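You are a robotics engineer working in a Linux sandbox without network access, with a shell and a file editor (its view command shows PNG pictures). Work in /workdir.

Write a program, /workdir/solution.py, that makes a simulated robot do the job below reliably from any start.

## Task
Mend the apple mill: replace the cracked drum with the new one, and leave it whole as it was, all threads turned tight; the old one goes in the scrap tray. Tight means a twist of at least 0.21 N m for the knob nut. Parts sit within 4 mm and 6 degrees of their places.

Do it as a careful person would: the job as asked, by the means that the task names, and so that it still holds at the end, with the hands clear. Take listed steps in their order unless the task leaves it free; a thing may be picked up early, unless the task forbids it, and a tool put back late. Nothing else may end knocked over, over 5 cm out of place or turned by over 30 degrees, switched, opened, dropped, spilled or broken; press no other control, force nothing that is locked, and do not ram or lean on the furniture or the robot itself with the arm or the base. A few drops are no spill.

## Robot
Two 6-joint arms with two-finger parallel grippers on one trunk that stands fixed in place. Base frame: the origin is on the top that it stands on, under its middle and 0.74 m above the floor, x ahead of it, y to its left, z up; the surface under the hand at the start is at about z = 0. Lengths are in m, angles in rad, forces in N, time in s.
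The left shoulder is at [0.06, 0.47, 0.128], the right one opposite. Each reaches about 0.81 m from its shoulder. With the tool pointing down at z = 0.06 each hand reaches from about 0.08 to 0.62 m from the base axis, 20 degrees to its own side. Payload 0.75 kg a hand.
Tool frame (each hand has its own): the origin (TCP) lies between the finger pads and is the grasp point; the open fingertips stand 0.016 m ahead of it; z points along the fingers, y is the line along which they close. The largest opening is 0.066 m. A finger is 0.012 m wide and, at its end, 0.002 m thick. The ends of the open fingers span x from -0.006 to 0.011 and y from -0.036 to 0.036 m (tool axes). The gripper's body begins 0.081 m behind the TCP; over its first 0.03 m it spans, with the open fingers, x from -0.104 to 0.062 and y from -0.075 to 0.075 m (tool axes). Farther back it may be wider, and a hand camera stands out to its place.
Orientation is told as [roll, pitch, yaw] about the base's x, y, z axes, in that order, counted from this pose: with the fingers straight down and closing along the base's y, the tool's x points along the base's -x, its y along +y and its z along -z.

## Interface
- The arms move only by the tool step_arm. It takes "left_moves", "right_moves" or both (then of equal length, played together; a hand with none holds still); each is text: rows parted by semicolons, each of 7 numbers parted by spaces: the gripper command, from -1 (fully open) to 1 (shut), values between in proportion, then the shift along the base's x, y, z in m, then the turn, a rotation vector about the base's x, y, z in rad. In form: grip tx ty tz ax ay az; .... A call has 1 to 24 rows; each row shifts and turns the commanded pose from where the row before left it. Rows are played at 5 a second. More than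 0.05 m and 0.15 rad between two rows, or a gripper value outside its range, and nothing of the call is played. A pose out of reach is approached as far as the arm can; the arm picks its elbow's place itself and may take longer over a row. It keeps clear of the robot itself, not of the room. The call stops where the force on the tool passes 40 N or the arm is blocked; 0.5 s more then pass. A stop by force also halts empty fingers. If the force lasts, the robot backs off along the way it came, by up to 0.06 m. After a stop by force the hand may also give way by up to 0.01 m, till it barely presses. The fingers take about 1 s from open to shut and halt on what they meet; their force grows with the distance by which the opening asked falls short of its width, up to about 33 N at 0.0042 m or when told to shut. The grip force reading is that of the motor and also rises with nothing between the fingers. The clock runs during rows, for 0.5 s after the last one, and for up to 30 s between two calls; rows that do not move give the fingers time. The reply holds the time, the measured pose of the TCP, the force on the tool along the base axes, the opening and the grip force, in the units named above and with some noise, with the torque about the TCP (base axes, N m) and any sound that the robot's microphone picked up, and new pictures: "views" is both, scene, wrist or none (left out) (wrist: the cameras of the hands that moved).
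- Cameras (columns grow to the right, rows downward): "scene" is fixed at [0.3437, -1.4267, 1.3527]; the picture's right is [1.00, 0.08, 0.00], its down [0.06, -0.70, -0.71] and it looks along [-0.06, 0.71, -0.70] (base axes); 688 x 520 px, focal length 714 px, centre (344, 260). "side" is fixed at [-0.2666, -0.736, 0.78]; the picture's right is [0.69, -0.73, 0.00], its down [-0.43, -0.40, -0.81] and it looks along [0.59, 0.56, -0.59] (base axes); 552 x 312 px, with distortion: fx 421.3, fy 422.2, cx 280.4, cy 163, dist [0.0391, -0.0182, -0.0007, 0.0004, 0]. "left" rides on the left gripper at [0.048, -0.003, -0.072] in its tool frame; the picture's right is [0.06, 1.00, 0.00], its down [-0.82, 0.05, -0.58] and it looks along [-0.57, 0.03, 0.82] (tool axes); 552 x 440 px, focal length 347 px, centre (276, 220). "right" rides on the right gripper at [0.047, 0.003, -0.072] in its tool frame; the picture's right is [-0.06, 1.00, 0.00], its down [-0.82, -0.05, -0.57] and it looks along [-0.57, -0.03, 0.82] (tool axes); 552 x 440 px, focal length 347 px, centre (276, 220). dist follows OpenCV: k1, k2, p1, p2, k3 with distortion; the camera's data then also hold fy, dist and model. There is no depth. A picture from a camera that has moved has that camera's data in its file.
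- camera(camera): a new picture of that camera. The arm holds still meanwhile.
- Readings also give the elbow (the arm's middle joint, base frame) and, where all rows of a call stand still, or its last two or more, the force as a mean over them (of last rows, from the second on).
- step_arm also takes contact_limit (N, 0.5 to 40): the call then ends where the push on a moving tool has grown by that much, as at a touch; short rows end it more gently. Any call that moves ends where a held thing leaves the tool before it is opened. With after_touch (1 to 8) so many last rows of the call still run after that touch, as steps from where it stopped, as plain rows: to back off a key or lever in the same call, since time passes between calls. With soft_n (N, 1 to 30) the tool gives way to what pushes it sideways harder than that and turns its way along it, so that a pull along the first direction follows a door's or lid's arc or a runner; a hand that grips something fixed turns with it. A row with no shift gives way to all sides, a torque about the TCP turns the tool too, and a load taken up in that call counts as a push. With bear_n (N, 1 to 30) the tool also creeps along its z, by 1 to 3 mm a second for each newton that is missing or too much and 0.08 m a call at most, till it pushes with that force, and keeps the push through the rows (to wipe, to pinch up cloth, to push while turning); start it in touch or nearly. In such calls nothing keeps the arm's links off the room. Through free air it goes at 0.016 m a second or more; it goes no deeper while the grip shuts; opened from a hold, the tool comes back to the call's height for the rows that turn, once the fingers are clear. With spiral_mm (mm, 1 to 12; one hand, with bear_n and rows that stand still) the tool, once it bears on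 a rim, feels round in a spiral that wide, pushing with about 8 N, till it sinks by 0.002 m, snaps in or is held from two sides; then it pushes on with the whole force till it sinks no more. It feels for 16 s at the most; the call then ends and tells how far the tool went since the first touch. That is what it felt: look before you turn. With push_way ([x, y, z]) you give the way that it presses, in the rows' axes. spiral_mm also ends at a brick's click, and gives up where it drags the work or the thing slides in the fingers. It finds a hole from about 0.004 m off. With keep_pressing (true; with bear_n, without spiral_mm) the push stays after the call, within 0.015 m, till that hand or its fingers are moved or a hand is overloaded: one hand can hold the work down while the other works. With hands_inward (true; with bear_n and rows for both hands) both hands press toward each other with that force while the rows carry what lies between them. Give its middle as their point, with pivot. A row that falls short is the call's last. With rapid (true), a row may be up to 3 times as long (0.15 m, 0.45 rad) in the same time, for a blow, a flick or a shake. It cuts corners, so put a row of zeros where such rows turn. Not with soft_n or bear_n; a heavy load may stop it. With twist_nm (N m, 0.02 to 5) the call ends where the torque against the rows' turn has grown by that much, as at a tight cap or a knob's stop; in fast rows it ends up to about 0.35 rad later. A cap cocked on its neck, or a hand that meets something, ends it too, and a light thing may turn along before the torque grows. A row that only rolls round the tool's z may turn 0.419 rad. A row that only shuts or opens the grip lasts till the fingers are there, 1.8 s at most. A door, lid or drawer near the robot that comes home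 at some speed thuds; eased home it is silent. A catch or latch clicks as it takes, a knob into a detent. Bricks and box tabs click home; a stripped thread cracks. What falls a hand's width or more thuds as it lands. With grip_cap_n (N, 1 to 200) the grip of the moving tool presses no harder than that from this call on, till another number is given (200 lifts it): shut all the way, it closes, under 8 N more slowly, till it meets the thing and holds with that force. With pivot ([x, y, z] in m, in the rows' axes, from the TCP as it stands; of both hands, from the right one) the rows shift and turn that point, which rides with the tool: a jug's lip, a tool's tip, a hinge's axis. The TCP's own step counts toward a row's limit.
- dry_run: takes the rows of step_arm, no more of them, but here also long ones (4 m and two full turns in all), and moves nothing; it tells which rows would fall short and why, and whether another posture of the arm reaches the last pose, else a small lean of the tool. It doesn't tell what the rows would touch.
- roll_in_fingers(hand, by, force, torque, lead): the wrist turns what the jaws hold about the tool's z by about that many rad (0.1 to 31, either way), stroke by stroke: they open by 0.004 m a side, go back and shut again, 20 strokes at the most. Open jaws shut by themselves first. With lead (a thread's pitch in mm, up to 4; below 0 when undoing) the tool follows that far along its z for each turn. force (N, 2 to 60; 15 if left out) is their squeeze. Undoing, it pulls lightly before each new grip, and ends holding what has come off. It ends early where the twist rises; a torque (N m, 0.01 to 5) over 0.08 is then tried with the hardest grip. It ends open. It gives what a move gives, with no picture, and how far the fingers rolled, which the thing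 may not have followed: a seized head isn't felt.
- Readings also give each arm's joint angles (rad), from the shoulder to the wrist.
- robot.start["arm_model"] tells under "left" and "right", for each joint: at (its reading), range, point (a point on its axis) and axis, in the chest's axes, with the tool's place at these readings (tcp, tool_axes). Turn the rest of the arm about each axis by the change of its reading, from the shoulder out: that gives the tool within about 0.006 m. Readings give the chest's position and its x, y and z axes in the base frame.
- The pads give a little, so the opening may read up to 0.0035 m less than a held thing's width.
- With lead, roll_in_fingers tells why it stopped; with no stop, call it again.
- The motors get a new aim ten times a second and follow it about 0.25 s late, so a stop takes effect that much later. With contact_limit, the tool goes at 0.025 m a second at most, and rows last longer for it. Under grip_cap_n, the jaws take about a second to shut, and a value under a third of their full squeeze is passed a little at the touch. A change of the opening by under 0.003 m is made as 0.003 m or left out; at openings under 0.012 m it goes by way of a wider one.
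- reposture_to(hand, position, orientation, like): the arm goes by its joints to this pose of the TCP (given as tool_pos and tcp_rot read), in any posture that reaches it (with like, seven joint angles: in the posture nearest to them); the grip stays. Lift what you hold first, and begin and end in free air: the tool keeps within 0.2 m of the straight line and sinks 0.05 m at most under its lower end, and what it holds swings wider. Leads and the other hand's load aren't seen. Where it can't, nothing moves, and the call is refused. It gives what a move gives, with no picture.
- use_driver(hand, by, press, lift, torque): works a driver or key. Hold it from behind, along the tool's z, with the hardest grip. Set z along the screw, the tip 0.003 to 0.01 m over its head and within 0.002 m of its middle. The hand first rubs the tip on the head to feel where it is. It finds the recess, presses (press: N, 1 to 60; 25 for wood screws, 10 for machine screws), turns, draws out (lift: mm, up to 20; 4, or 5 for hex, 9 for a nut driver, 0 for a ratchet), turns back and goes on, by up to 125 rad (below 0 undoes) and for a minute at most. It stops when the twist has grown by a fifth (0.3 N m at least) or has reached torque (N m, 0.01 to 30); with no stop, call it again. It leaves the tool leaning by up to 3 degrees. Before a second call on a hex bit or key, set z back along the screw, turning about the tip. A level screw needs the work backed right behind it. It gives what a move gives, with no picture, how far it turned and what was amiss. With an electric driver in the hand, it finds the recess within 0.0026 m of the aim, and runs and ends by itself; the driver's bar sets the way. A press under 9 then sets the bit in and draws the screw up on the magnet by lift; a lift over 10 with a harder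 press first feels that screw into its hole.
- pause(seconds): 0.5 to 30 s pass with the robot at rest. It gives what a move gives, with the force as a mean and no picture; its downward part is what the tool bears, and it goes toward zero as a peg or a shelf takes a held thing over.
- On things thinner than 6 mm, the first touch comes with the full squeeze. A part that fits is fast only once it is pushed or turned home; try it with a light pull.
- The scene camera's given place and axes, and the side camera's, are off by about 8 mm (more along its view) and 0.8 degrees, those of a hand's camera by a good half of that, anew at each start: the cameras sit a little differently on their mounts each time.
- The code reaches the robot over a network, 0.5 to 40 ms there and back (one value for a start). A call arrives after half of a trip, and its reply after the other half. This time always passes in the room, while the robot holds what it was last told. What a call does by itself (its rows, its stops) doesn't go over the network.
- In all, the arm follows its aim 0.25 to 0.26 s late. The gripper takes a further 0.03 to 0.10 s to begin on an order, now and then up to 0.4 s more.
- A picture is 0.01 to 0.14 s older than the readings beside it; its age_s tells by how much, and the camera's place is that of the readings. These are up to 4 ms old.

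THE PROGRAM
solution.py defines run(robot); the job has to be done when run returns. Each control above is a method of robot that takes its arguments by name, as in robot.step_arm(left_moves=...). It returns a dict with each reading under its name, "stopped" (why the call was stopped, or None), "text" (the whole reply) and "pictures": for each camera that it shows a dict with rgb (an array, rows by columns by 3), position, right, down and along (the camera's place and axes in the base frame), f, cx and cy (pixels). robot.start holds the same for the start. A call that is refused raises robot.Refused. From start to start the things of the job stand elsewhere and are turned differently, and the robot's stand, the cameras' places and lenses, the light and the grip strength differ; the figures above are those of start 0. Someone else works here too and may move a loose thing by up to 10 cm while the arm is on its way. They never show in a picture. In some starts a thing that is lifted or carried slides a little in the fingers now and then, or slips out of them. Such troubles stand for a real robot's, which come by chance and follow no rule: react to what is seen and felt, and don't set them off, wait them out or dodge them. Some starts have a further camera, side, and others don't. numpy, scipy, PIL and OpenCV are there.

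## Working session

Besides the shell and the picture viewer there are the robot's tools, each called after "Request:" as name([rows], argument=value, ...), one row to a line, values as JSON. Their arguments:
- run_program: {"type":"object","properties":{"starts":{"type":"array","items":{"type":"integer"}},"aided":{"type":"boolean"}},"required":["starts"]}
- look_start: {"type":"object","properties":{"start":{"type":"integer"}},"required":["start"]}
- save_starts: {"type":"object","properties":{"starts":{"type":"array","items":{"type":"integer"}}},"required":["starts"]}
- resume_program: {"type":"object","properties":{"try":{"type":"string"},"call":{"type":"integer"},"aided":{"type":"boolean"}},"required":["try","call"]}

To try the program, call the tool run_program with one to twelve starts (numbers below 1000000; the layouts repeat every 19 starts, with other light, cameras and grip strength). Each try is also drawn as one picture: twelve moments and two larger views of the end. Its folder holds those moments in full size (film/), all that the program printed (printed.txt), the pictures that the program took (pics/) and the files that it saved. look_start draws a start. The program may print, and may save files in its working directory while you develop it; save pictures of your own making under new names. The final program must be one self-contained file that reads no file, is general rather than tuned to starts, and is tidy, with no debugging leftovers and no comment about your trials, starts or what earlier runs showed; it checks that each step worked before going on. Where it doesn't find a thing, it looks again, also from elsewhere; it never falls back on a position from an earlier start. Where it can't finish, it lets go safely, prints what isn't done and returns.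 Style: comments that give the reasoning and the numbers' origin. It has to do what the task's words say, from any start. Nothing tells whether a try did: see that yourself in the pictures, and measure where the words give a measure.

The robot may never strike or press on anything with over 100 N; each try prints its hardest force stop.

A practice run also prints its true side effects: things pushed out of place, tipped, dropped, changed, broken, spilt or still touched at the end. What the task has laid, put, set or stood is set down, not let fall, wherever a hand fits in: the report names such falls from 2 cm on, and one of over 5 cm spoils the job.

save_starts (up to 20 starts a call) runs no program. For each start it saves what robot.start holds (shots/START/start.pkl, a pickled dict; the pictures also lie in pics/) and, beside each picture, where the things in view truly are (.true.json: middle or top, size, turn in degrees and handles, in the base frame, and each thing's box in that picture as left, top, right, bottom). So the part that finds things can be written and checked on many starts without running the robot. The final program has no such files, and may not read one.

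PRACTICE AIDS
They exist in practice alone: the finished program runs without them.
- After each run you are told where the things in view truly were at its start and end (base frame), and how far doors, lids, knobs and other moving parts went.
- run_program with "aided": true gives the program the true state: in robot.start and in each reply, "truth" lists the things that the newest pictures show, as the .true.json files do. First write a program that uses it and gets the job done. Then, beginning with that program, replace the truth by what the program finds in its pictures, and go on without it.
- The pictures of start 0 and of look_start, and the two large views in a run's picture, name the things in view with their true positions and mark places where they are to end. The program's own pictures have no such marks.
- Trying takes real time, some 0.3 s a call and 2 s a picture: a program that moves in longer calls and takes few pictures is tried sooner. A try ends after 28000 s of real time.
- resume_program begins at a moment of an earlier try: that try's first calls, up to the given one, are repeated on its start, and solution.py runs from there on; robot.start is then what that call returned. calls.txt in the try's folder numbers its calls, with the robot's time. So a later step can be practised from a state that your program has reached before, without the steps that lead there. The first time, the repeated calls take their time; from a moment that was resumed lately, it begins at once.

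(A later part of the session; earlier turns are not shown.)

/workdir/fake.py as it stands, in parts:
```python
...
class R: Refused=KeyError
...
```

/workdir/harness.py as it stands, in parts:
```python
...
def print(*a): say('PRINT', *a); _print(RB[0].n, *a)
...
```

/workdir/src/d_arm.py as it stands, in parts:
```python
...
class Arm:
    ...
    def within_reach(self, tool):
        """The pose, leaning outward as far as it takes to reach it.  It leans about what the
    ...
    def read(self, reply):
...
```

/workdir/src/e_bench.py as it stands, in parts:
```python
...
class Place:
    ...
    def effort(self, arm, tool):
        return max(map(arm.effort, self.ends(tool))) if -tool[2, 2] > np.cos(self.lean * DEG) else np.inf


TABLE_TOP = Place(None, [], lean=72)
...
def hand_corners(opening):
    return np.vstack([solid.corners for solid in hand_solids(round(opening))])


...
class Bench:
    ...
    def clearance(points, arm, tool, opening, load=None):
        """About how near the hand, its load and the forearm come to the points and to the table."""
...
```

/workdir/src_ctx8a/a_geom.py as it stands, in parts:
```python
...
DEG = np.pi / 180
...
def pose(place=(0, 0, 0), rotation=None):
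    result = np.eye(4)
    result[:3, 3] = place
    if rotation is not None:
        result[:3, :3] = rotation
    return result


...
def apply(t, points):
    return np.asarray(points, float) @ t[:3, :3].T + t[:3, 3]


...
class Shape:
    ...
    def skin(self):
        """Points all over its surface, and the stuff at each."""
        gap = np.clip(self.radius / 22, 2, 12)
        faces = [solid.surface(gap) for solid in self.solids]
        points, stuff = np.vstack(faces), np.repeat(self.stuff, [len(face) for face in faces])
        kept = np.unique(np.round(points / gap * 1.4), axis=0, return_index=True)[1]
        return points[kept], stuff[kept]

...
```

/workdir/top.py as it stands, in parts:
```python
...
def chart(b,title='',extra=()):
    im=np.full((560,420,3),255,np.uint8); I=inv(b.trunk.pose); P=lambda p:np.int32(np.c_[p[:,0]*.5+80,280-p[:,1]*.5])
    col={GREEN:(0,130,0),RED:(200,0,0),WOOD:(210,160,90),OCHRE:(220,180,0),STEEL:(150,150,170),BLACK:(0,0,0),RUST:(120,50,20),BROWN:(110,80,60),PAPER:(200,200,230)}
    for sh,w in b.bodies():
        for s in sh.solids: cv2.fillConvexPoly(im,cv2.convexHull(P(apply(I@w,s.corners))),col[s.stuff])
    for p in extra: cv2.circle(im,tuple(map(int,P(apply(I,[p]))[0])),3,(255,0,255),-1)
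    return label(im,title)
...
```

View /workdir/v/a.png

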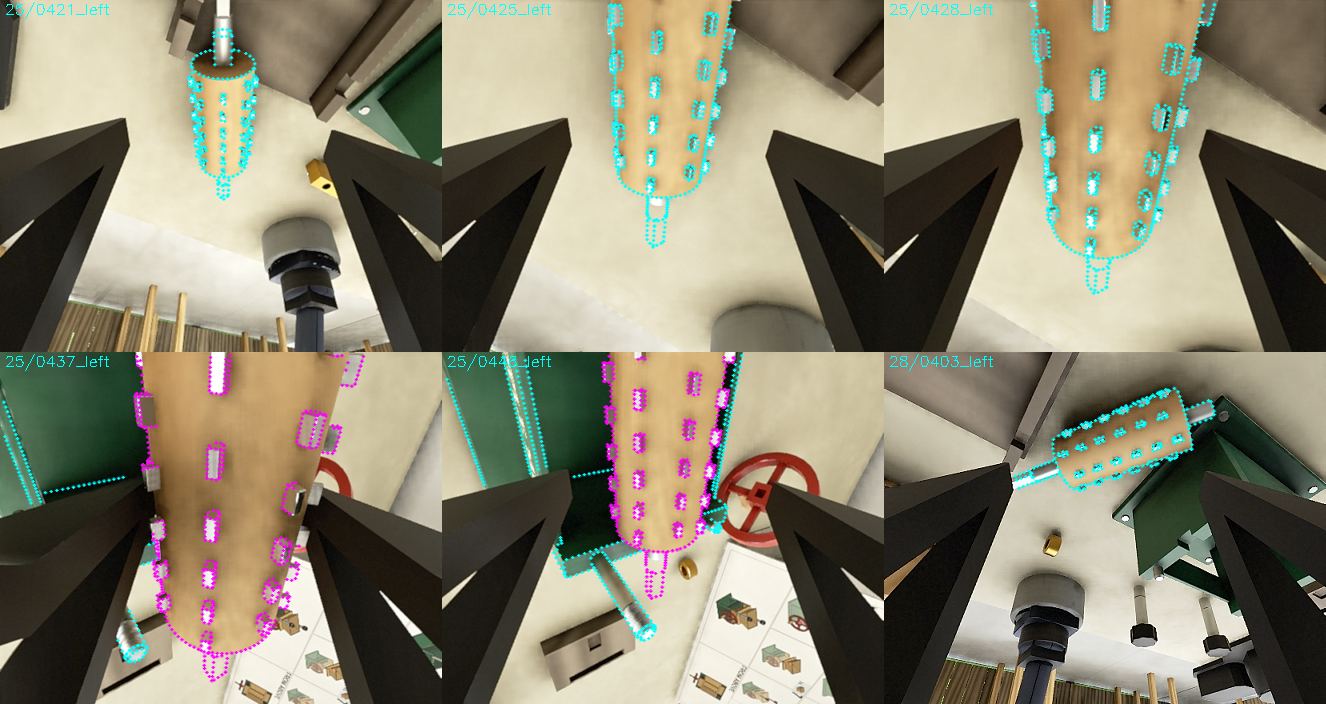

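```bash
cd /workdir; cat > ck.py <<'E'
"""load(run_start, step) -> Mechanic from a checkpoint; why(b,thing) lists grasps"""
import sys,io,glob
exec(open('top.py').read().split("if __name__=='__main__':\n    out")[0])
def load(run,step):
    r=R(); r.start=pickle.load(open('shots/0/start.pkl','rb'))
    class U(pickle.Unpickler):
        def persistent_load(s,k): return r if k=='robot' else r.start if k=='start' else None if k=='none' else globals()[k[2:]]
        def find_class(s,m,n): return globals()[n] if n in ('Mechanic','Arm','Thing','Place','Kind','Grasp','Move','Shape','Solid') else super().find_class(m,n)
    return U(open(glob.glob(f'runs/{run}/ck_s{step:02d}_*.pkl')[0],'rb')).load()[0]
def p6(t): return np.r_[t[:3,3],Rotation.from_matrix(t[:3,:3]).as_euler('xyz')/DEG].round(0).tolist()
def why(b,t,n=8):
    rows=[]
    for a in b.arms:
        for g in t.kind.grasps:
            tool=t.pose@g.tool; e=(t.place or TABLE_TOP).effort(a,tool)
            if np.isfinite(e):
                per=[(min(b.clearance(apply(o.where,o.kind.shape.skin[0]),a,x,w) for x,w in ((tool,g.opening),(a.within_reach(tool@pose(-50*Z)),66))),o.name) for o in (b.trunk,b.frame,*b.parts,*b.loose) if o is not t and o.pose is not None]
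                rows.append((min(per)[0],a.name,round(e,1),tool[:3,2].round(2).tolist(),[(round(r),n) for r,n in sorted(per)[:2]],'table %.1f'%apply(tool,hand_corners(g.opening))[:,2].min()))
    print(t.name,p6(t.pose),'place',t.place and t.place.host.name,len(rows),'reachable')
    for r in sorted(rows,key=lambda r:-r[0])[:n]: print('  %.1f'%r[0],*r[1:])
E
cat > dbg.py <<'E'
exec(open('ck.py').read())
out=[]
for run,k,get in (('038_start22',1,lambda b:b.nuts[0]),('038_start25',12,lambda b:b.ring),('038_start26',10,lambda b:b.caps[0]),('038_start27',12,lambda b:b.ring)):
    b=load(run,k); t=get(b); why(b,t,4); out.append(chart(b,run,[t.pose[:3,3]]))
Image.fromarray(np.hstack(out)).save('v/a.png')
E
python3 dbg.py 2>&1 | cut -c1-200 | tail -30; awk '/FORCED DROP knob/,/STEP 1 /' runs/038_start22/log.txt | grep -v "went\|mill [lr]" | cut -c1-210 | head -48
```

```text
knob nut [-104.0, 271.0, 5.0, -50.0, 87.0, -116.0] place None 24 reachable
  -7.2 left 2.6 [0.08, 0.55, -0.83] [(-7, 'bearing cap'), (-7, 'bearing cap')] table -7.2
  -7.3 left 6.2 [0.49, -0.36, -0.8] [(-7, 'bearing cap'), (-7, 'bearing cap')] table -7.3
  -8.3 left 2.4 [-0.53, 0.28, -0.8] [(-8, 'bearing cap'), (-8, 'bearing cap')] table -8.3
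  -8.5 left 5.7 [-0.12, -0.63, -0.77] [(-8, 'bearing cap'), (-8, 'bearing cap')] table -8.5
spacer ring [-16.0, -209.0, 5.0, -90.0, 0.0, -42.0] place None 87 reachable
  -3.7 right 2.0 [-0.18, 0.55, -0.82] [(-4, 'slotted block'), (1, 'bearing cap')] table 0.9
  -3.7 right 2.2 [-0.03, 0.57, -0.82] [(-4, 'slotted block'), (1, 'bearing cap')] table 0.9
  -3.9 right 2.0 [-0.51, 0.26, -0.82] [(-4, 'slotted block'), (1, 'bearing cap')] table 0.9
  -4.1 right 2.0 [-0.56, 0.12, -0.82] [(-4, 'slotted block'), (1, 'bearing cap')] table 0.9
bearing cap [-68.0, 135.0, 7.0, -90.0, -0.0, -164.0] place None 10 reachable
  -2.5 left 0.0 [-0.0, 0.0, -1.0] [(-2, 'mill'), (3, 'robot')] table 4.3
  -2.5 right 1.6 [-0.0, 0.0, -1.0] [(-2, 'mill'), (3, 'robot')] table 4.3
  -8.9 left 3.3 [-0.68, -0.19, -0.7] [(-9, 'new drum'), (-5, 'mill')] table 1.7
  -14.8 left 3.3 [-0.68, -0.19, -0.7] [(-15, 'drum stand'), (-9, 'new drum')] table -2.7
spacer ring [1.0, -112.0, 9.0, -0.0, -1.0, -1.0] place None 56 reachable
  0.2 right 1.5 [0.02, 0.49, -0.87] [(0, 'bearing cap'), (0, 'bearing cap')] table 0.2
  -3.1 right 0.9 [-0.23, 0.34, -0.91] [(-3, 'bearing cap'), (-3, 'bearing cap')] table -3.1
  -4.3 right 1.7 [-0.21, 0.5, -0.84] [(-4, 'bearing cap'), (-4, 'bearing cap')] table -4.3
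  -6.0 right 6.3 [0.02, 0.82, -0.58] [(-6, 'slotted block'), (-2, 'bearing cap')] table -1.7
124 FORCED DROP knob nut 10
126    !! step_arm None heard: thud, thud
128 PRINT Trying again: the knob nut has slipped out of the fingers.
132  search knob nut
142   find NUT None 0.11 0.11 0.09 0.09 0.08 0.04 0.07 0.06 0.06 0.00 0.11 0.08 0.01 0.09 0.01 0.10 0.01 0.04 0.02 0.04 0.05 0.05 0.03 0.05 0.04 0.09 0.04 0.05 0.07 0.05 0.06 0.06 0.06 0.02 0.04 0.07 0.06 0.11 
149   find NUT None 0.30 0.00 0.00 0.26 0.00 0.00 0.35 0.00 0.00 0.22 0.00 0.00 0.30 0.00 0.00 0.30 0.00 0.00 0.01 0.01 0.09 0.01 0.01 0.10 0.01 0.04 0.01 0.02 0.04 0.01 0.05 0.05 0.02 0.03 0.05 0.03 0.04 0.09 
212   find NUT [-106.6 268.4 7.5 -83.9 67.3 -149.5] 0.61 0.52 0.38 0.50 0.36 0.61 0.33 0.30 0.40 0.19 0.21 0.27 0.26 0.32 0.30 0.21 0.27 0.15
212  inspect knob nut
220   see knob nut ok 0.45/79 0.51  d [2.3 2.5 -2.9 8.5 -18.1 -0.2] err [2.2 2.0 -5.9] y22.0 t83 0.45 0.44 0.45 0.43
220 PRINT Trying again: no arm can take the knob nut where it is to go.
220 PRINT Trying again: no arm can take the knob nut where it is to go.
220 PRINT Trying again: no arm can take the knob nut where it is to go.
220 PRINT Trying again: no arm can take the knob nut where it is to go.
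220 PRINT Trying again: no arm can take the knob nut where it is to go.
220 PRINT Trying again: no arm can take the knob nut where it is to go.
220 PRINT Trying again: no arm can take the knob nut where it is to go.
220 PRINT Trying again: no arm can take the knob nut where it is to go.
220 PRINT Trying again: no arm can take the knob nut where it is to go.
220 PRINT Trying again: no arm can take the knob nut where it is to go.
220 PRINT Trying again: no arm can take the knob nut where it is to go.
220 PRINT STEPFAIL 0 the knob nut could not be put in its place
224 CHECKPOINT s01
224 STEP 1 knob nut t 463.8 rss 318
```

View /workdir/v/a.png

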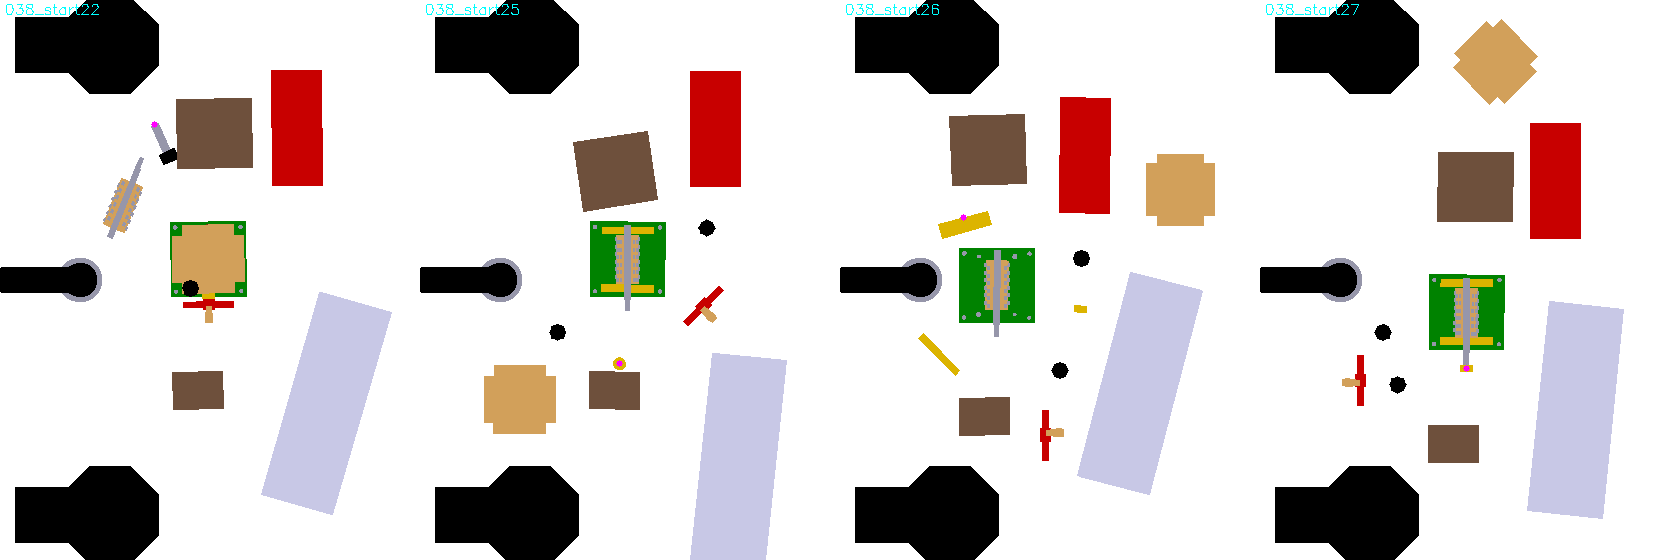

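```bash
cd /workdir; cat > lg.sh <<'E'
#!/bin/sh
# lg.sh RUN_start FROM TO [grep-v pattern] : short log between two call numbers
awk -v a=$2 -v b=$3 '$1>=a && $1<=b' runs/$1/log.txt | grep -v "${4:-went\|mill [lr] ok\|CHECKP\|roll }" | sed -E 's/( [01]\.[0-9][0-9]){6,}.*/ …/; s/; the commanded.*//; s/ +/ /g; s/bearing |spacer |knob |hand//g' | uniq | cut -c1-170
E
chmod +x lg.sh; ./lg.sh 038_start26 513 680 | head -70
```

```text
514 closed 13.5 F 33
515 push miss [-0.2 -0.3 -4.3 -0.5 0.2 -0.2] F [0.0 1.5 -7.3]
515 FORCED DROP cap 10
519 PRINT Trying again: the cap has slipped out of the fingers.
523 search cap
530 find CAP [1.3 -59.4 92.6 0.4 -0.9 -179.5] …
530 inspect cap
534 see cap ok 0.82/133 0.85 d [-0.8 1.0 -1.6 0.2 -0.9 -0.1] err [0.5 -0.3 1.0] y-90.0 t0 
534 choose cap -> table right from [-17.1 -58.3 127.0 -179.8 -0.1 -179.6] e0.0 to [-125.8 -126.7 36.0 180.0 0.0 135.0] e0.0 0.6s
538 see cap ok 0.74/128 0.00 d [-0.5 0.2 -0.3 0.2 0.4 -0.1] err [0.2 -0.2 0.7] y-90.0 t0 
541 see cap ok 0.81/163 0.00 d [-0.3 0.0 0.0 -0.0 -0.3 -0.0] err [-0.2 -0.1 0.7] y-90.0 t0 
543 closed 13.5 F 33
544 push miss [-0.4 -0.6 -3.3 -0.2 0.0 -0.1] F [0.6 1.0 -7.6]
544 choose cap -> table right from [-16.9 -58.7 180.1 -179.5 -0.3 -180.0] e0.0 to [-125.4 -127.2 36.1 180.0 0.0 135.0] e0.0 0.4s
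549 held cap ok 0.87/179 0.88 d [0.4 -0.0 -1.3 0.0 0.1 0.1] err [0.1 0.1 0.0] y-135.0 t0 
553 held cap ok 0.88/180 0.88 d [0.0 -0.0 -0.1 0.2 -0.0 0.0] err [0.6 0.3 0.2] y-135.0 t0 
555 push miss [-1.1 -0.3 -0.5 -0.0 0.4 -0.3] F [1.0 1.2 0.8]
556 push miss [-1.2 0.0 0.7 0.1 0.3 -0.3] F [1.1 -1.1 9.0]
557 push miss [-1.1 1.0 4.6 0.4 0.4 -0.3] F [-0.1 -4.0 18.2]
562 see cap ok 0.85/156 0.85 d [0.2 0.1 0.1 -0.2 -0.2 0.1] err [0.5 -0.0 0.5] y-135.0 t0 
562 STEP 7 cracked drum t 1087.4 rss 366
562 inspect scrap tray
569 see scrap tray ok 0.66/107 0.65 d [0.4 -2.2 -3.5 0.6 -0.1 -0.1] err [0.8 -1.2 -4.0] y-90.0 t0 
569 choose cracked drum -> scrap tray left from [1.8 -6.5 98.8 -168.7 0.0 90.0] e0.2 to [175.7 269.0 33.1 179.9 -0.6 90.4] e0.0 0.2s
573 see cracked drum ok 0.73/371 0.00 d [-0.4 -0.2 -0.5 -0.0 -2.5 0.1] err [-0.4 -0.4 -0.5] y-90.0 t2 
576 see cracked drum ok 0.68/356 0.00 d [0.1 0.1 -0.0 -0.1 0.0 -0.1] err [-0.3 -0.2 -0.4] y-90.0 t2 
578 closed 45.6 F 32
579 push miss [-0.8 1.0 -4.7 0.6 0.2 -0.0] F [0.2 -1.9 -7.9]
579 choose cracked drum -> scrap tray left from [0.1 -5.0 125.9 -170.8 -0.6 90.1] e0.2 to [175.7 269.4 32.8 179.9 -0.6 90.4] e0.0 0.1s
584 held cracked drum ok 0.75/374 0.74 d [-0.3 -0.1 -3.1 -0.2 -0.2 0.1] err [0.5 -0.3 0.6] y-90.0 t11 
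584 see scrap tray ok 0.76/131 0.76 d [-0.3 2.0 3.1 -0.3 -0.0 -0.4] err [0.5 0.9 -0.9] y-90.0 t0 
586 push miss [0.7 0.9 -1.0 0.0 0.2 -0.1] F [1.9 -1.1 1.2]
587 push miss [0.9 0.5 0.5 -0.1 0.1 0.1] F [0.5 -0.7 6.8]
588 push miss [1.2 0.2 4.5 -0.2 -0.0 0.1] F [-3.6 2.0 18.4]
593 see cracked drum ok 0.76/382 0.75 d [0.1 -0.1 -0.8 -0.3 0.4 0.2] err [-0.2 -0.2 -0.1] y-90.0 t11 
593 STEP 8 new drum t 1149.9 rss 366
593 inspect new drum
597 see new drum ok 0.57/239 0.65 d [-0.3 -0.8 -0.8 -0.9 2.3 -0.8] err [0.1 0.9 -2.8] y146.0 t82 …
597 choose new drum -> mill left from [-126.7 259.5 32.5 -176.3 -1.6 -34.5] e0.4 to [1.8 -6.5 98.8 -168.7 0.0 90.0] e0.2 0.2s
601 see new drum ok 0.69/336 0.70 d [0.8 0.4 1.6 -1.1 -0.6 0.7] err [0.8 1.1 -1.5] y146.0 t82 
604 see new drum ok 0.68/395 0.68 d [-0.0 -0.2 0.8 -0.6 -0.5 -0.1] err [0.7 0.9 -1.0] y146.0 t82 
607 closed 45.6 F 33
608 push miss [0.6 1.3 -1.3 0.5 -0.3 -0.2] F [-0.1 -0.7 -8.0]
608 choose new drum -> mill left from [-125.5 261.1 52.4 -176.7 -3.5 -34.1] e0.3 to [1.7 -6.5 98.3 -168.7 0.0 90.0] e0.2 0.1s
615 held new drum ok 0.66/361 0.66 d [-0.1 -0.1 -0.3 0.0 0.2 0.1] err [0.1 0.0 -0.0] y-90.0 t90 
617 push miss [-0.2 0.5 -0.5 0.3 0.1 -0.1] F [2.8 -12.3 -0.8]
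618 push miss [0.3 0.7 1.3 0.1 0.1 -0.1] F [3.7 -12.4 -1.5]
619 push miss [0.1 0.7 3.7 0.0 0.1 0.0] F [-0.1 2.3 8.7]
624 see new drum ok 0.78/385 0.78 d [0.2 0.1 0.3 -0.0 -0.1 -0.1] err [0.2 -0.4 -0.1] y-90.0 t90 
624 STEP 9 cap t 1207.9 rss 366
624 choose cap -> mill left from [-89.5 130.4 37.2 -180.0 14.3 -179.9] e0.3 to [20.9 58.0 126.4 180.0 15.0 0.0] e0.4 0.5s
629 see cap ok 0.88/131 0.88 d [-0.2 -0.6 -0.1 -0.1 -0.1 -0.0] err [-1.0 0.8 0.4] y90.0 t0 
632 see cap ok 0.87/148 0.87 d [0.2 0.4 0.2 0.1 0.1 -0.0] err [-0.8 1.1 0.6] y90.0 t0 
634 closed 13.5 F 32
635 push miss [-0.1 0.5 -1.0 0.2 0.2 0.0] F [-0.2 -0.6 -4.9]
635 choose cap -> mill left from [-88.6 130.6 55.2 179.7 14.3 -179.9] e0.3 to [20.7 58.0 126.1 180.0 15.0 0.0] e0.4 0.4s
636 !! step_arm stopped in row 1 (left ): the held thing left the tool
637 PRINT Trying again: the cap has slipped out of the fingers.
641 search cap
648 find CAP [-71.2 128.9 -0.6 -0.2 0.4 7.7] …
648 inspect cap
652 see cap ok 0.89/144 0.89 d [0.2 0.7 0.7 0.1 -0.4 0.1] err [-0.0 0.7 0.1] y98.0 t0 
652 choose cap -> mill left from [-50.3 132.6 36.5 179.9 15.0 7.8] e0.4 to [20.9 58.0 126.4 180.0 15.0 0.0] e0.4 0.5s
656 see cap ok 0.91/134 0.91 d [0.4 -0.4 -0.2 0.3 -0.4 0.1] err [0.3 0.2 -0.1] y98.0 t0 
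659 see cap ok 0.91/154 0.91 d [0.3 -0.0 0.1 0.0 0.1 0.1] err [0.6 0.2 0.0] y98.0 t0 
661 closed 13.5 F 34
662 push miss [-0.9 2.1 -3.5 0.5 0.2 -0.2] F [0.0 -1.4 -8.6]
662 choose cap -> mill left from [-51.1 134.0 51.9 -179.4 14.8 7.9] e0.3 to [20.9 58.0 126.4 180.0 15.0 0.0] e0.4 0.4s
663 !! step_arm stopped in row 7 (left ): the held thing left the tool
664 PRINT Trying again: the cap has slipped out of the fingers.
```

```bash
cd /workdir; ./lg.sh 038_start26 288 400 | head -50; echo; ./lg.sh 038_start25 667 853 | head -60
```

```text
288 push miss [-0.5 -0.5 -1.9 -0.1 0.1 0.1] F [2.3 8.1 -1.4]
288 FORCED DROP wheel 25
292 PRINT Trying again: the wheel has slipped out of the fingers.
296 search wheel
304 find WHEEL [-52.4 -184.4 21.0 113.2 4.1 -52.5] …
304 inspect wheel
308 see wheel ok 0.77/371 0.76 d [1.3 -0.8 2.4 24.4 26.0 -82.3] err [0.5 -0.4 -1.5] y36.0 t157 …
308 choose wheel -> table right from [-54.9 -145.0 47.3 149.5 50.0 150.0] e6.0 to [-101.3 -167.2 85.4 122.7 -32.8 85.1] e6.3 1.4s
312 see wheel ok 0.62/261 0.62 d [0.2 -0.0 1.4 0.3 1.2 0.3] err [0.5 -0.3 -0.2] y36.0 t157 
315 see wheel ok 0.60/224 0.60 d [0.4 -0.5 -0.2 -0.4 -0.5 -0.5] err [1.0 -1.0 -0.3] y36.0 t157 
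317 closed 10.0 F 33
318 push miss [0.7 -1.6 -1.0 0.1 0.0 -0.1] F [1.1 0.9 -7.5]
318 choose wheel -> table right from [-52.3 -146.5 67.0 150.2 49.3 150.2] e5.6 to [-101.4 -167.5 85.3 122.7 -32.8 85.1] e6.3 1.4s
326 held wheel ok 0.56/152 0.63 d [0.3 0.5 -2.0 -0.6 0.4 -0.3] err [0.1 1.1 -0.7] y-45.0 t90 
330 held wheel ok 0.60/176 0.60 d [-0.5 -0.5 0.7 0.4 -1.2 -0.3] err [0.8 -0.3 -1.6] y-46.0 t91 
332 push miss [-0.5 0.5 -0.4 -0.1 -0.1 -0.1] F [0.4 0.3 1.2]
333 push miss [-0.8 0.2 -0.1 0.0 -0.0 -0.1] F [-1.5 0.0 1.7]
334 push miss [0.0 1.0 2.9 0.6 -0.3 0.0] F [-1.8 -1.6 8.9]
335 push miss [1.3 0.7 6.0 1.4 -0.5 -0.4] F [0.6 -6.9 19.1]
340 see wheel NO 0.05/29 0.12 d [0.0 0.0 0.0 0.0 0.0 0.0] err [-7.3 -35.5 35.7] y-38.0 t157 
340 inspect wheel
346 see wheel NO 0.10/41 0.12 d [0.0 0.0 0.0 0.0 0.0 0.0] err [-7.3 -35.5 35.7] y-38.0 t157 …
349 see wheel NO 0.10/35 0.11 d [0.0 0.0 0.0 0.0 0.0 0.0] err [-7.3 -35.5 35.7] y-38.0 t157 …
349 search wheel
356 find WHEEL [-97.1 -86.2 20.9 113.0 -4.2 -130.1] …
356 inspect wheel
360 see wheel ok 0.78/370 0.78 d [-1.0 -2.5 3.0 0.3 -0.2 0.0] err [0.3 0.3 -1.1] y-38.0 t157 …
360 choose wheel -> table right from [-57.2 -84.2 46.3 -165.9 20.1 -77.1] e0.9 to [84.3 -449.8 85.4 -122.7 -32.8 49.9] e6.3 3.2s
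364 see wheel ok 0.74/306 0.74 d [-0.4 -0.7 0.6 -0.4 0.4 0.1] err [-0.2 -0.5 -0.5] y-38.0 t157 
367 see wheel ok 0.62/220 0.62 d [0.1 -0.3 0.7 -0.0 0.1 0.0] err [-0.1 -0.8 0.2] y-38.0 t157 
369 closed 10.0 F 33
370 push miss [0.4 -0.3 -1.6 -0.4 0.3 0.2] F [0.3 1.8 -7.4]
370 choose wheel -> table right from [-56.8 -84.5 65.9 -166.9 19.4 -77.3] e0.9 to [84.6 -449.8 85.7 -122.7 -32.8 49.9] e6.3 1.9s
378 held wheel ok 0.63/187 0.63 d [1.2 -0.0 0.2 -0.1 -0.4 -0.7] err [-3.2 2.9 -1.5] y-139.0 t90 
381 held wheel ok 0.49/145 0.49 d [0.2 -0.3 -0.6 -0.5 -0.1 0.2] err [-3.0 1.6 -0.0] y-85.0 t90 
383 push miss [-0.3 -0.1 -0.3 0.1 0.2 -0.0] F [1.3 -0.3 0.9]
384 push miss [0.0 0.1 0.8 0.2 0.1 0.0] F [-0.4 -1.6 6.4]
385 push miss [-1.2 0.4 3.9 0.9 0.1 0.4] F [-3.1 -2.0 16.7]
390 see wheel NO 0.06/30 0.10 d [0.0 0.0 0.0 0.0 0.0 0.0] err [-0.8 -26.4 37.0] y97.0 t157 
390 inspect wheel
395 see wheel NO 0.10/43 0.09 d [0.0 0.0 0.0 0.0 0.0 0.0] err [-0.8 -26.4 37.0] y97.0 t157 …

667 push miss [-1.1 -1.1 -1.5 -0.2 0.5 -0.1] F [0.0 0.6 -6.9]
667 FORCED DROP ring 20
671 PRINT Trying again: the ring has slipped out of the fingers.
675 search ring
682 find RING [82.3 -198.7 4.1 -90.4 0.5 179.2] …
682 inspect ring
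686 see ring ok 0.83/85 0.84 d [0.1 -0.6 1.3 -0.3 0.4 -0.2] err [0.4 -0.3 -1.7] y-45.0 t180 
686 choose ring -> table right from [82.3 -204.8 14.9 179.8 -35.1 89.2] e2.0 to [71.1 -380.7 17.4 180.0 55.0 -90.0] e5.3 2.2s
692 see ring ok 0.78/75 0.78 d [0.1 -1.0 0.1 -0.1 0.2 1.2] err [0.6 -1.3 -1.5] y-45.0 t180 
695 see ring ok 0.66/77 0.65 d [-0.2 0.1 0.8 -0.2 0.0 -1.2] err [0.4 -1.2 -0.7] y-45.0 t180 
698 closed 22.3 F 33
699 push miss [-0.3 -0.2 0.3 -0.1 0.2 0.1] F [0.5 0.4 -5.7]
699 choose ring -> table right from [82.5 -205.1 35.4 -179.6 -34.7 88.6] e1.9 to [95.7 -206.0 15.0 180.0 -35.0 -0.0] e2.0 3.0s
705 held ring ok 0.85/84 0.84 d [0.1 0.1 0.0 -0.8 -0.5 0.5] err [0.2 0.4 -1.0] y-134.0 t180 
709 held ring ok 0.80/79 0.82 d [0.1 0.0 -0.1 0.3 -0.1 -0.5] err [-0.1 -0.1 -0.1] y-134.0 t179 
711 push miss [-1.1 1.5 0.1 0.2 0.1 0.4] F [1.0 1.6 2.5]
712 push miss [0.1 0.3 0.4 0.2 0.2 0.4] F [0.2 1.4 3.5]
713 push miss [0.9 0.6 4.5 0.2 -0.3 0.5] F [-1.5 -4.5 10.4]
718 see ring ok 0.80/75 0.81 d [0.0 -0.1 -0.3 -0.1 0.2 -0.9] err [-0.5 -0.4 -1.0] y-134.0 t180 
718 choose ring -> table right from [96.0 -205.4 15.6 -179.9 -35.0 -0.4] e2.0 to [71.1 -380.7 17.4 180.0 55.0 -90.0] e5.3 2.6s
722 see ring ok 0.72/69 0.71 d [0.1 0.1 -0.4 0.0 0.1 -1.6] err [-0.4 -0.3 -1.3] y-134.0 t180 
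725 see ring ok 0.70/81 0.71 d [-0.1 -0.0 0.3 0.0 0.2 0.6] err [-0.4 -0.3 -1.1] y-134.0 t180 
727 closed 22.3 F 33
728 push miss [0.5 -0.3 -0.9 0.2 0.0 -0.2] F [0.2 -0.8 -6.4]
728 choose ring -> table right from [98.0 -204.5 34.9 -179.3 -35.1 -2.1] e2.0 to [95.6 -206.0 15.4 180.0 -35.0 -0.0] e2.0 3.0s
733 held ring ok 0.84/82 0.84 d [-0.7 0.1 0.0 -0.9 -0.5 0.7] err [0.0 0.5 -0.9] y-133.0 t179 
737 held ring ok 0.78/76 0.79 d [0.1 0.0 -0.2 0.5 -0.2 -0.9] err [0.0 -0.5 -0.9] y-132.0 t180 
739 push miss [0.7 1.4 0.7 0.0 -0.1 0.2] F [1.2 1.4 2.3]
740 push miss [-0.1 1.3 0.9 0.0 -0.1 0.2] F [0.8 1.7 1.9]
741 push miss [1.3 2.0 4.3 0.3 -0.7 0.2] F [-1.8 0.2 8.7]
746 see ring ok 0.76/72 0.80 d [0.4 0.3 -0.0 -0.2 0.8 1.2] err [-0.7 0.4 -0.8] y-133.0 t180 
746 choose ring -> table right from [96.8 -203.7 15.8 -179.9 -35.0 1.3] e2.0 to [71.1 -380.7 17.4 180.0 55.0 -90.0] e5.3 2.8s
749 see ring ok 0.77/74 0.77 d [0.3 0.1 -0.1 -0.0 -0.1 0.3] err [-0.4 0.6 -0.9] y-133.0 t180 
752 see ring ok 0.69/80 0.66 d [0.0 -0.3 -0.3 -0.1 0.2 -0.2] err [-0.4 0.2 -1.2] y-133.0 t180 
754 closed 22.3 F 33
755 push miss [-0.1 0.1 -1.1 -0.1 0.3 0.2] F [-0.1 -0.3 -6.3]
755 choose ring -> table right from [97.8 -203.0 34.3 180.0 -34.7 1.4] e1.9 to [95.2 -206.0 16.1 180.0 -35.0 -0.0] e2.0 3.1s
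759 held ring ok 0.82/80 0.83 d [-0.1 0.1 -0.9 -0.2 -0.4 0.2] err [-0.3 -0.3 -0.6] y-134.0 t180 
762 held ring ok 0.80/79 0.81 d [0.0 0.0 -0.1 -0.4 -0.2 0.4] err [-0.5 0.1 -0.5] y-134.0 t179 
764 push miss [0.4 -0.0 -0.4 0.1 0.1 0.1] F [0.1 1.4 3.7]
765 push miss [0.6 -0.1 0.2 0.0 -0.0 -0.1] F [-0.4 0.4 4.0]
766 push miss [1.2 0.7 4.2 0.2 -0.5 -0.1] F [-2.1 -0.1 9.4]
771 see ring ok 0.79/75 0.79 d [0.4 0.1 -0.1 -0.2 0.4 0.7] err [0.2 -0.2 -0.9] y-133.0 t180 
771 choose ring -> table right from [96.7 -205.3 15.6 180.0 -35.0 0.7] e2.0 to [71.1 -380.7 17.4 180.0 55.0 -90.0] e5.3 2.8s
774 see ring ok 0.78/75 0.80 d [-0.1 0.0 -0.1 0.0 0.0 -1.2] err [0.1 -0.2 -1.1] y-133.0 t180 
777 see ring ok 0.65/74 0.65 d [0.9 0.1 -2.1 0.1 0.4 -1.9] err [1.0 -0.1 -3.2] y-133.0 t180 
779 closed 22.5 F 33
780 push miss [-0.1 -1.0 -1.0 0.0 0.2 -0.5] F [-0.4 -0.6 -5.1]
780 choose ring -> table right from [98.3 -206.5 33.3 179.9 -34.5 -3.0] e1.9 to [71.1 -381.7 17.8 180.0 55.0 -90.0] e5.3 0.8s
785 held ring ok 0.72/70 0.73 d [0.0 0.1 -2.7 0.2 -0.1 -0.4] err [-0.2 -0.3 -0.4] y-180.0 t90 
789 held ring ok 0.69/69 0.73 d [-0.1 0.0 0.1 -0.3 -0.5 0.6] err [0.7 -0.9 -0.2] y-180.0 t90 
791 push miss [0.2 0.2 -0.3 -0.2 0.1 -0.1] F [2.3 -0.1 2.3]
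792 push miss [-0.2 -0.0 0.4 -0.1 0.0 -0.0] F [-0.3 -0.4 4.1]
793 push miss [0.3 0.1 4.1 0.5 0.0 -0.2] F [-5.1 -5.0 19.0]
798 see ring ok 0.83/80 0.83 d [-6.2 -0.0 -0.3 -0.5 0.9 -0.2] err [1.3 -1.0 -0.3] y180.0 t90 
798 choose ring -> new drum right from [65.4 -375.7 21.7 179.1 19.9 -90.7] e0.7 to [-0.0 -77.3 100.4 176.1 19.7 -91.5] e0.6 0.5s
803 see ring ok 0.84/62 0.84 d [-0.4 0.9 -0.1 -0.3 0.1 -0.2] err [0.9 -0.0 -0.4] y180.0 t90 
806 see ring ok 0.85/87 0.85 d [0.2 -0.2 0.5 -0.2 0.5 0.3] err [1.0 -0.2 0.1] y180.0 t90 
810 closed 22.5 F 33
811 push miss [-2.1 0.2 -1.0 -0.2 0.1 0.2] F [-0.3 -0.1 -6.0]
```

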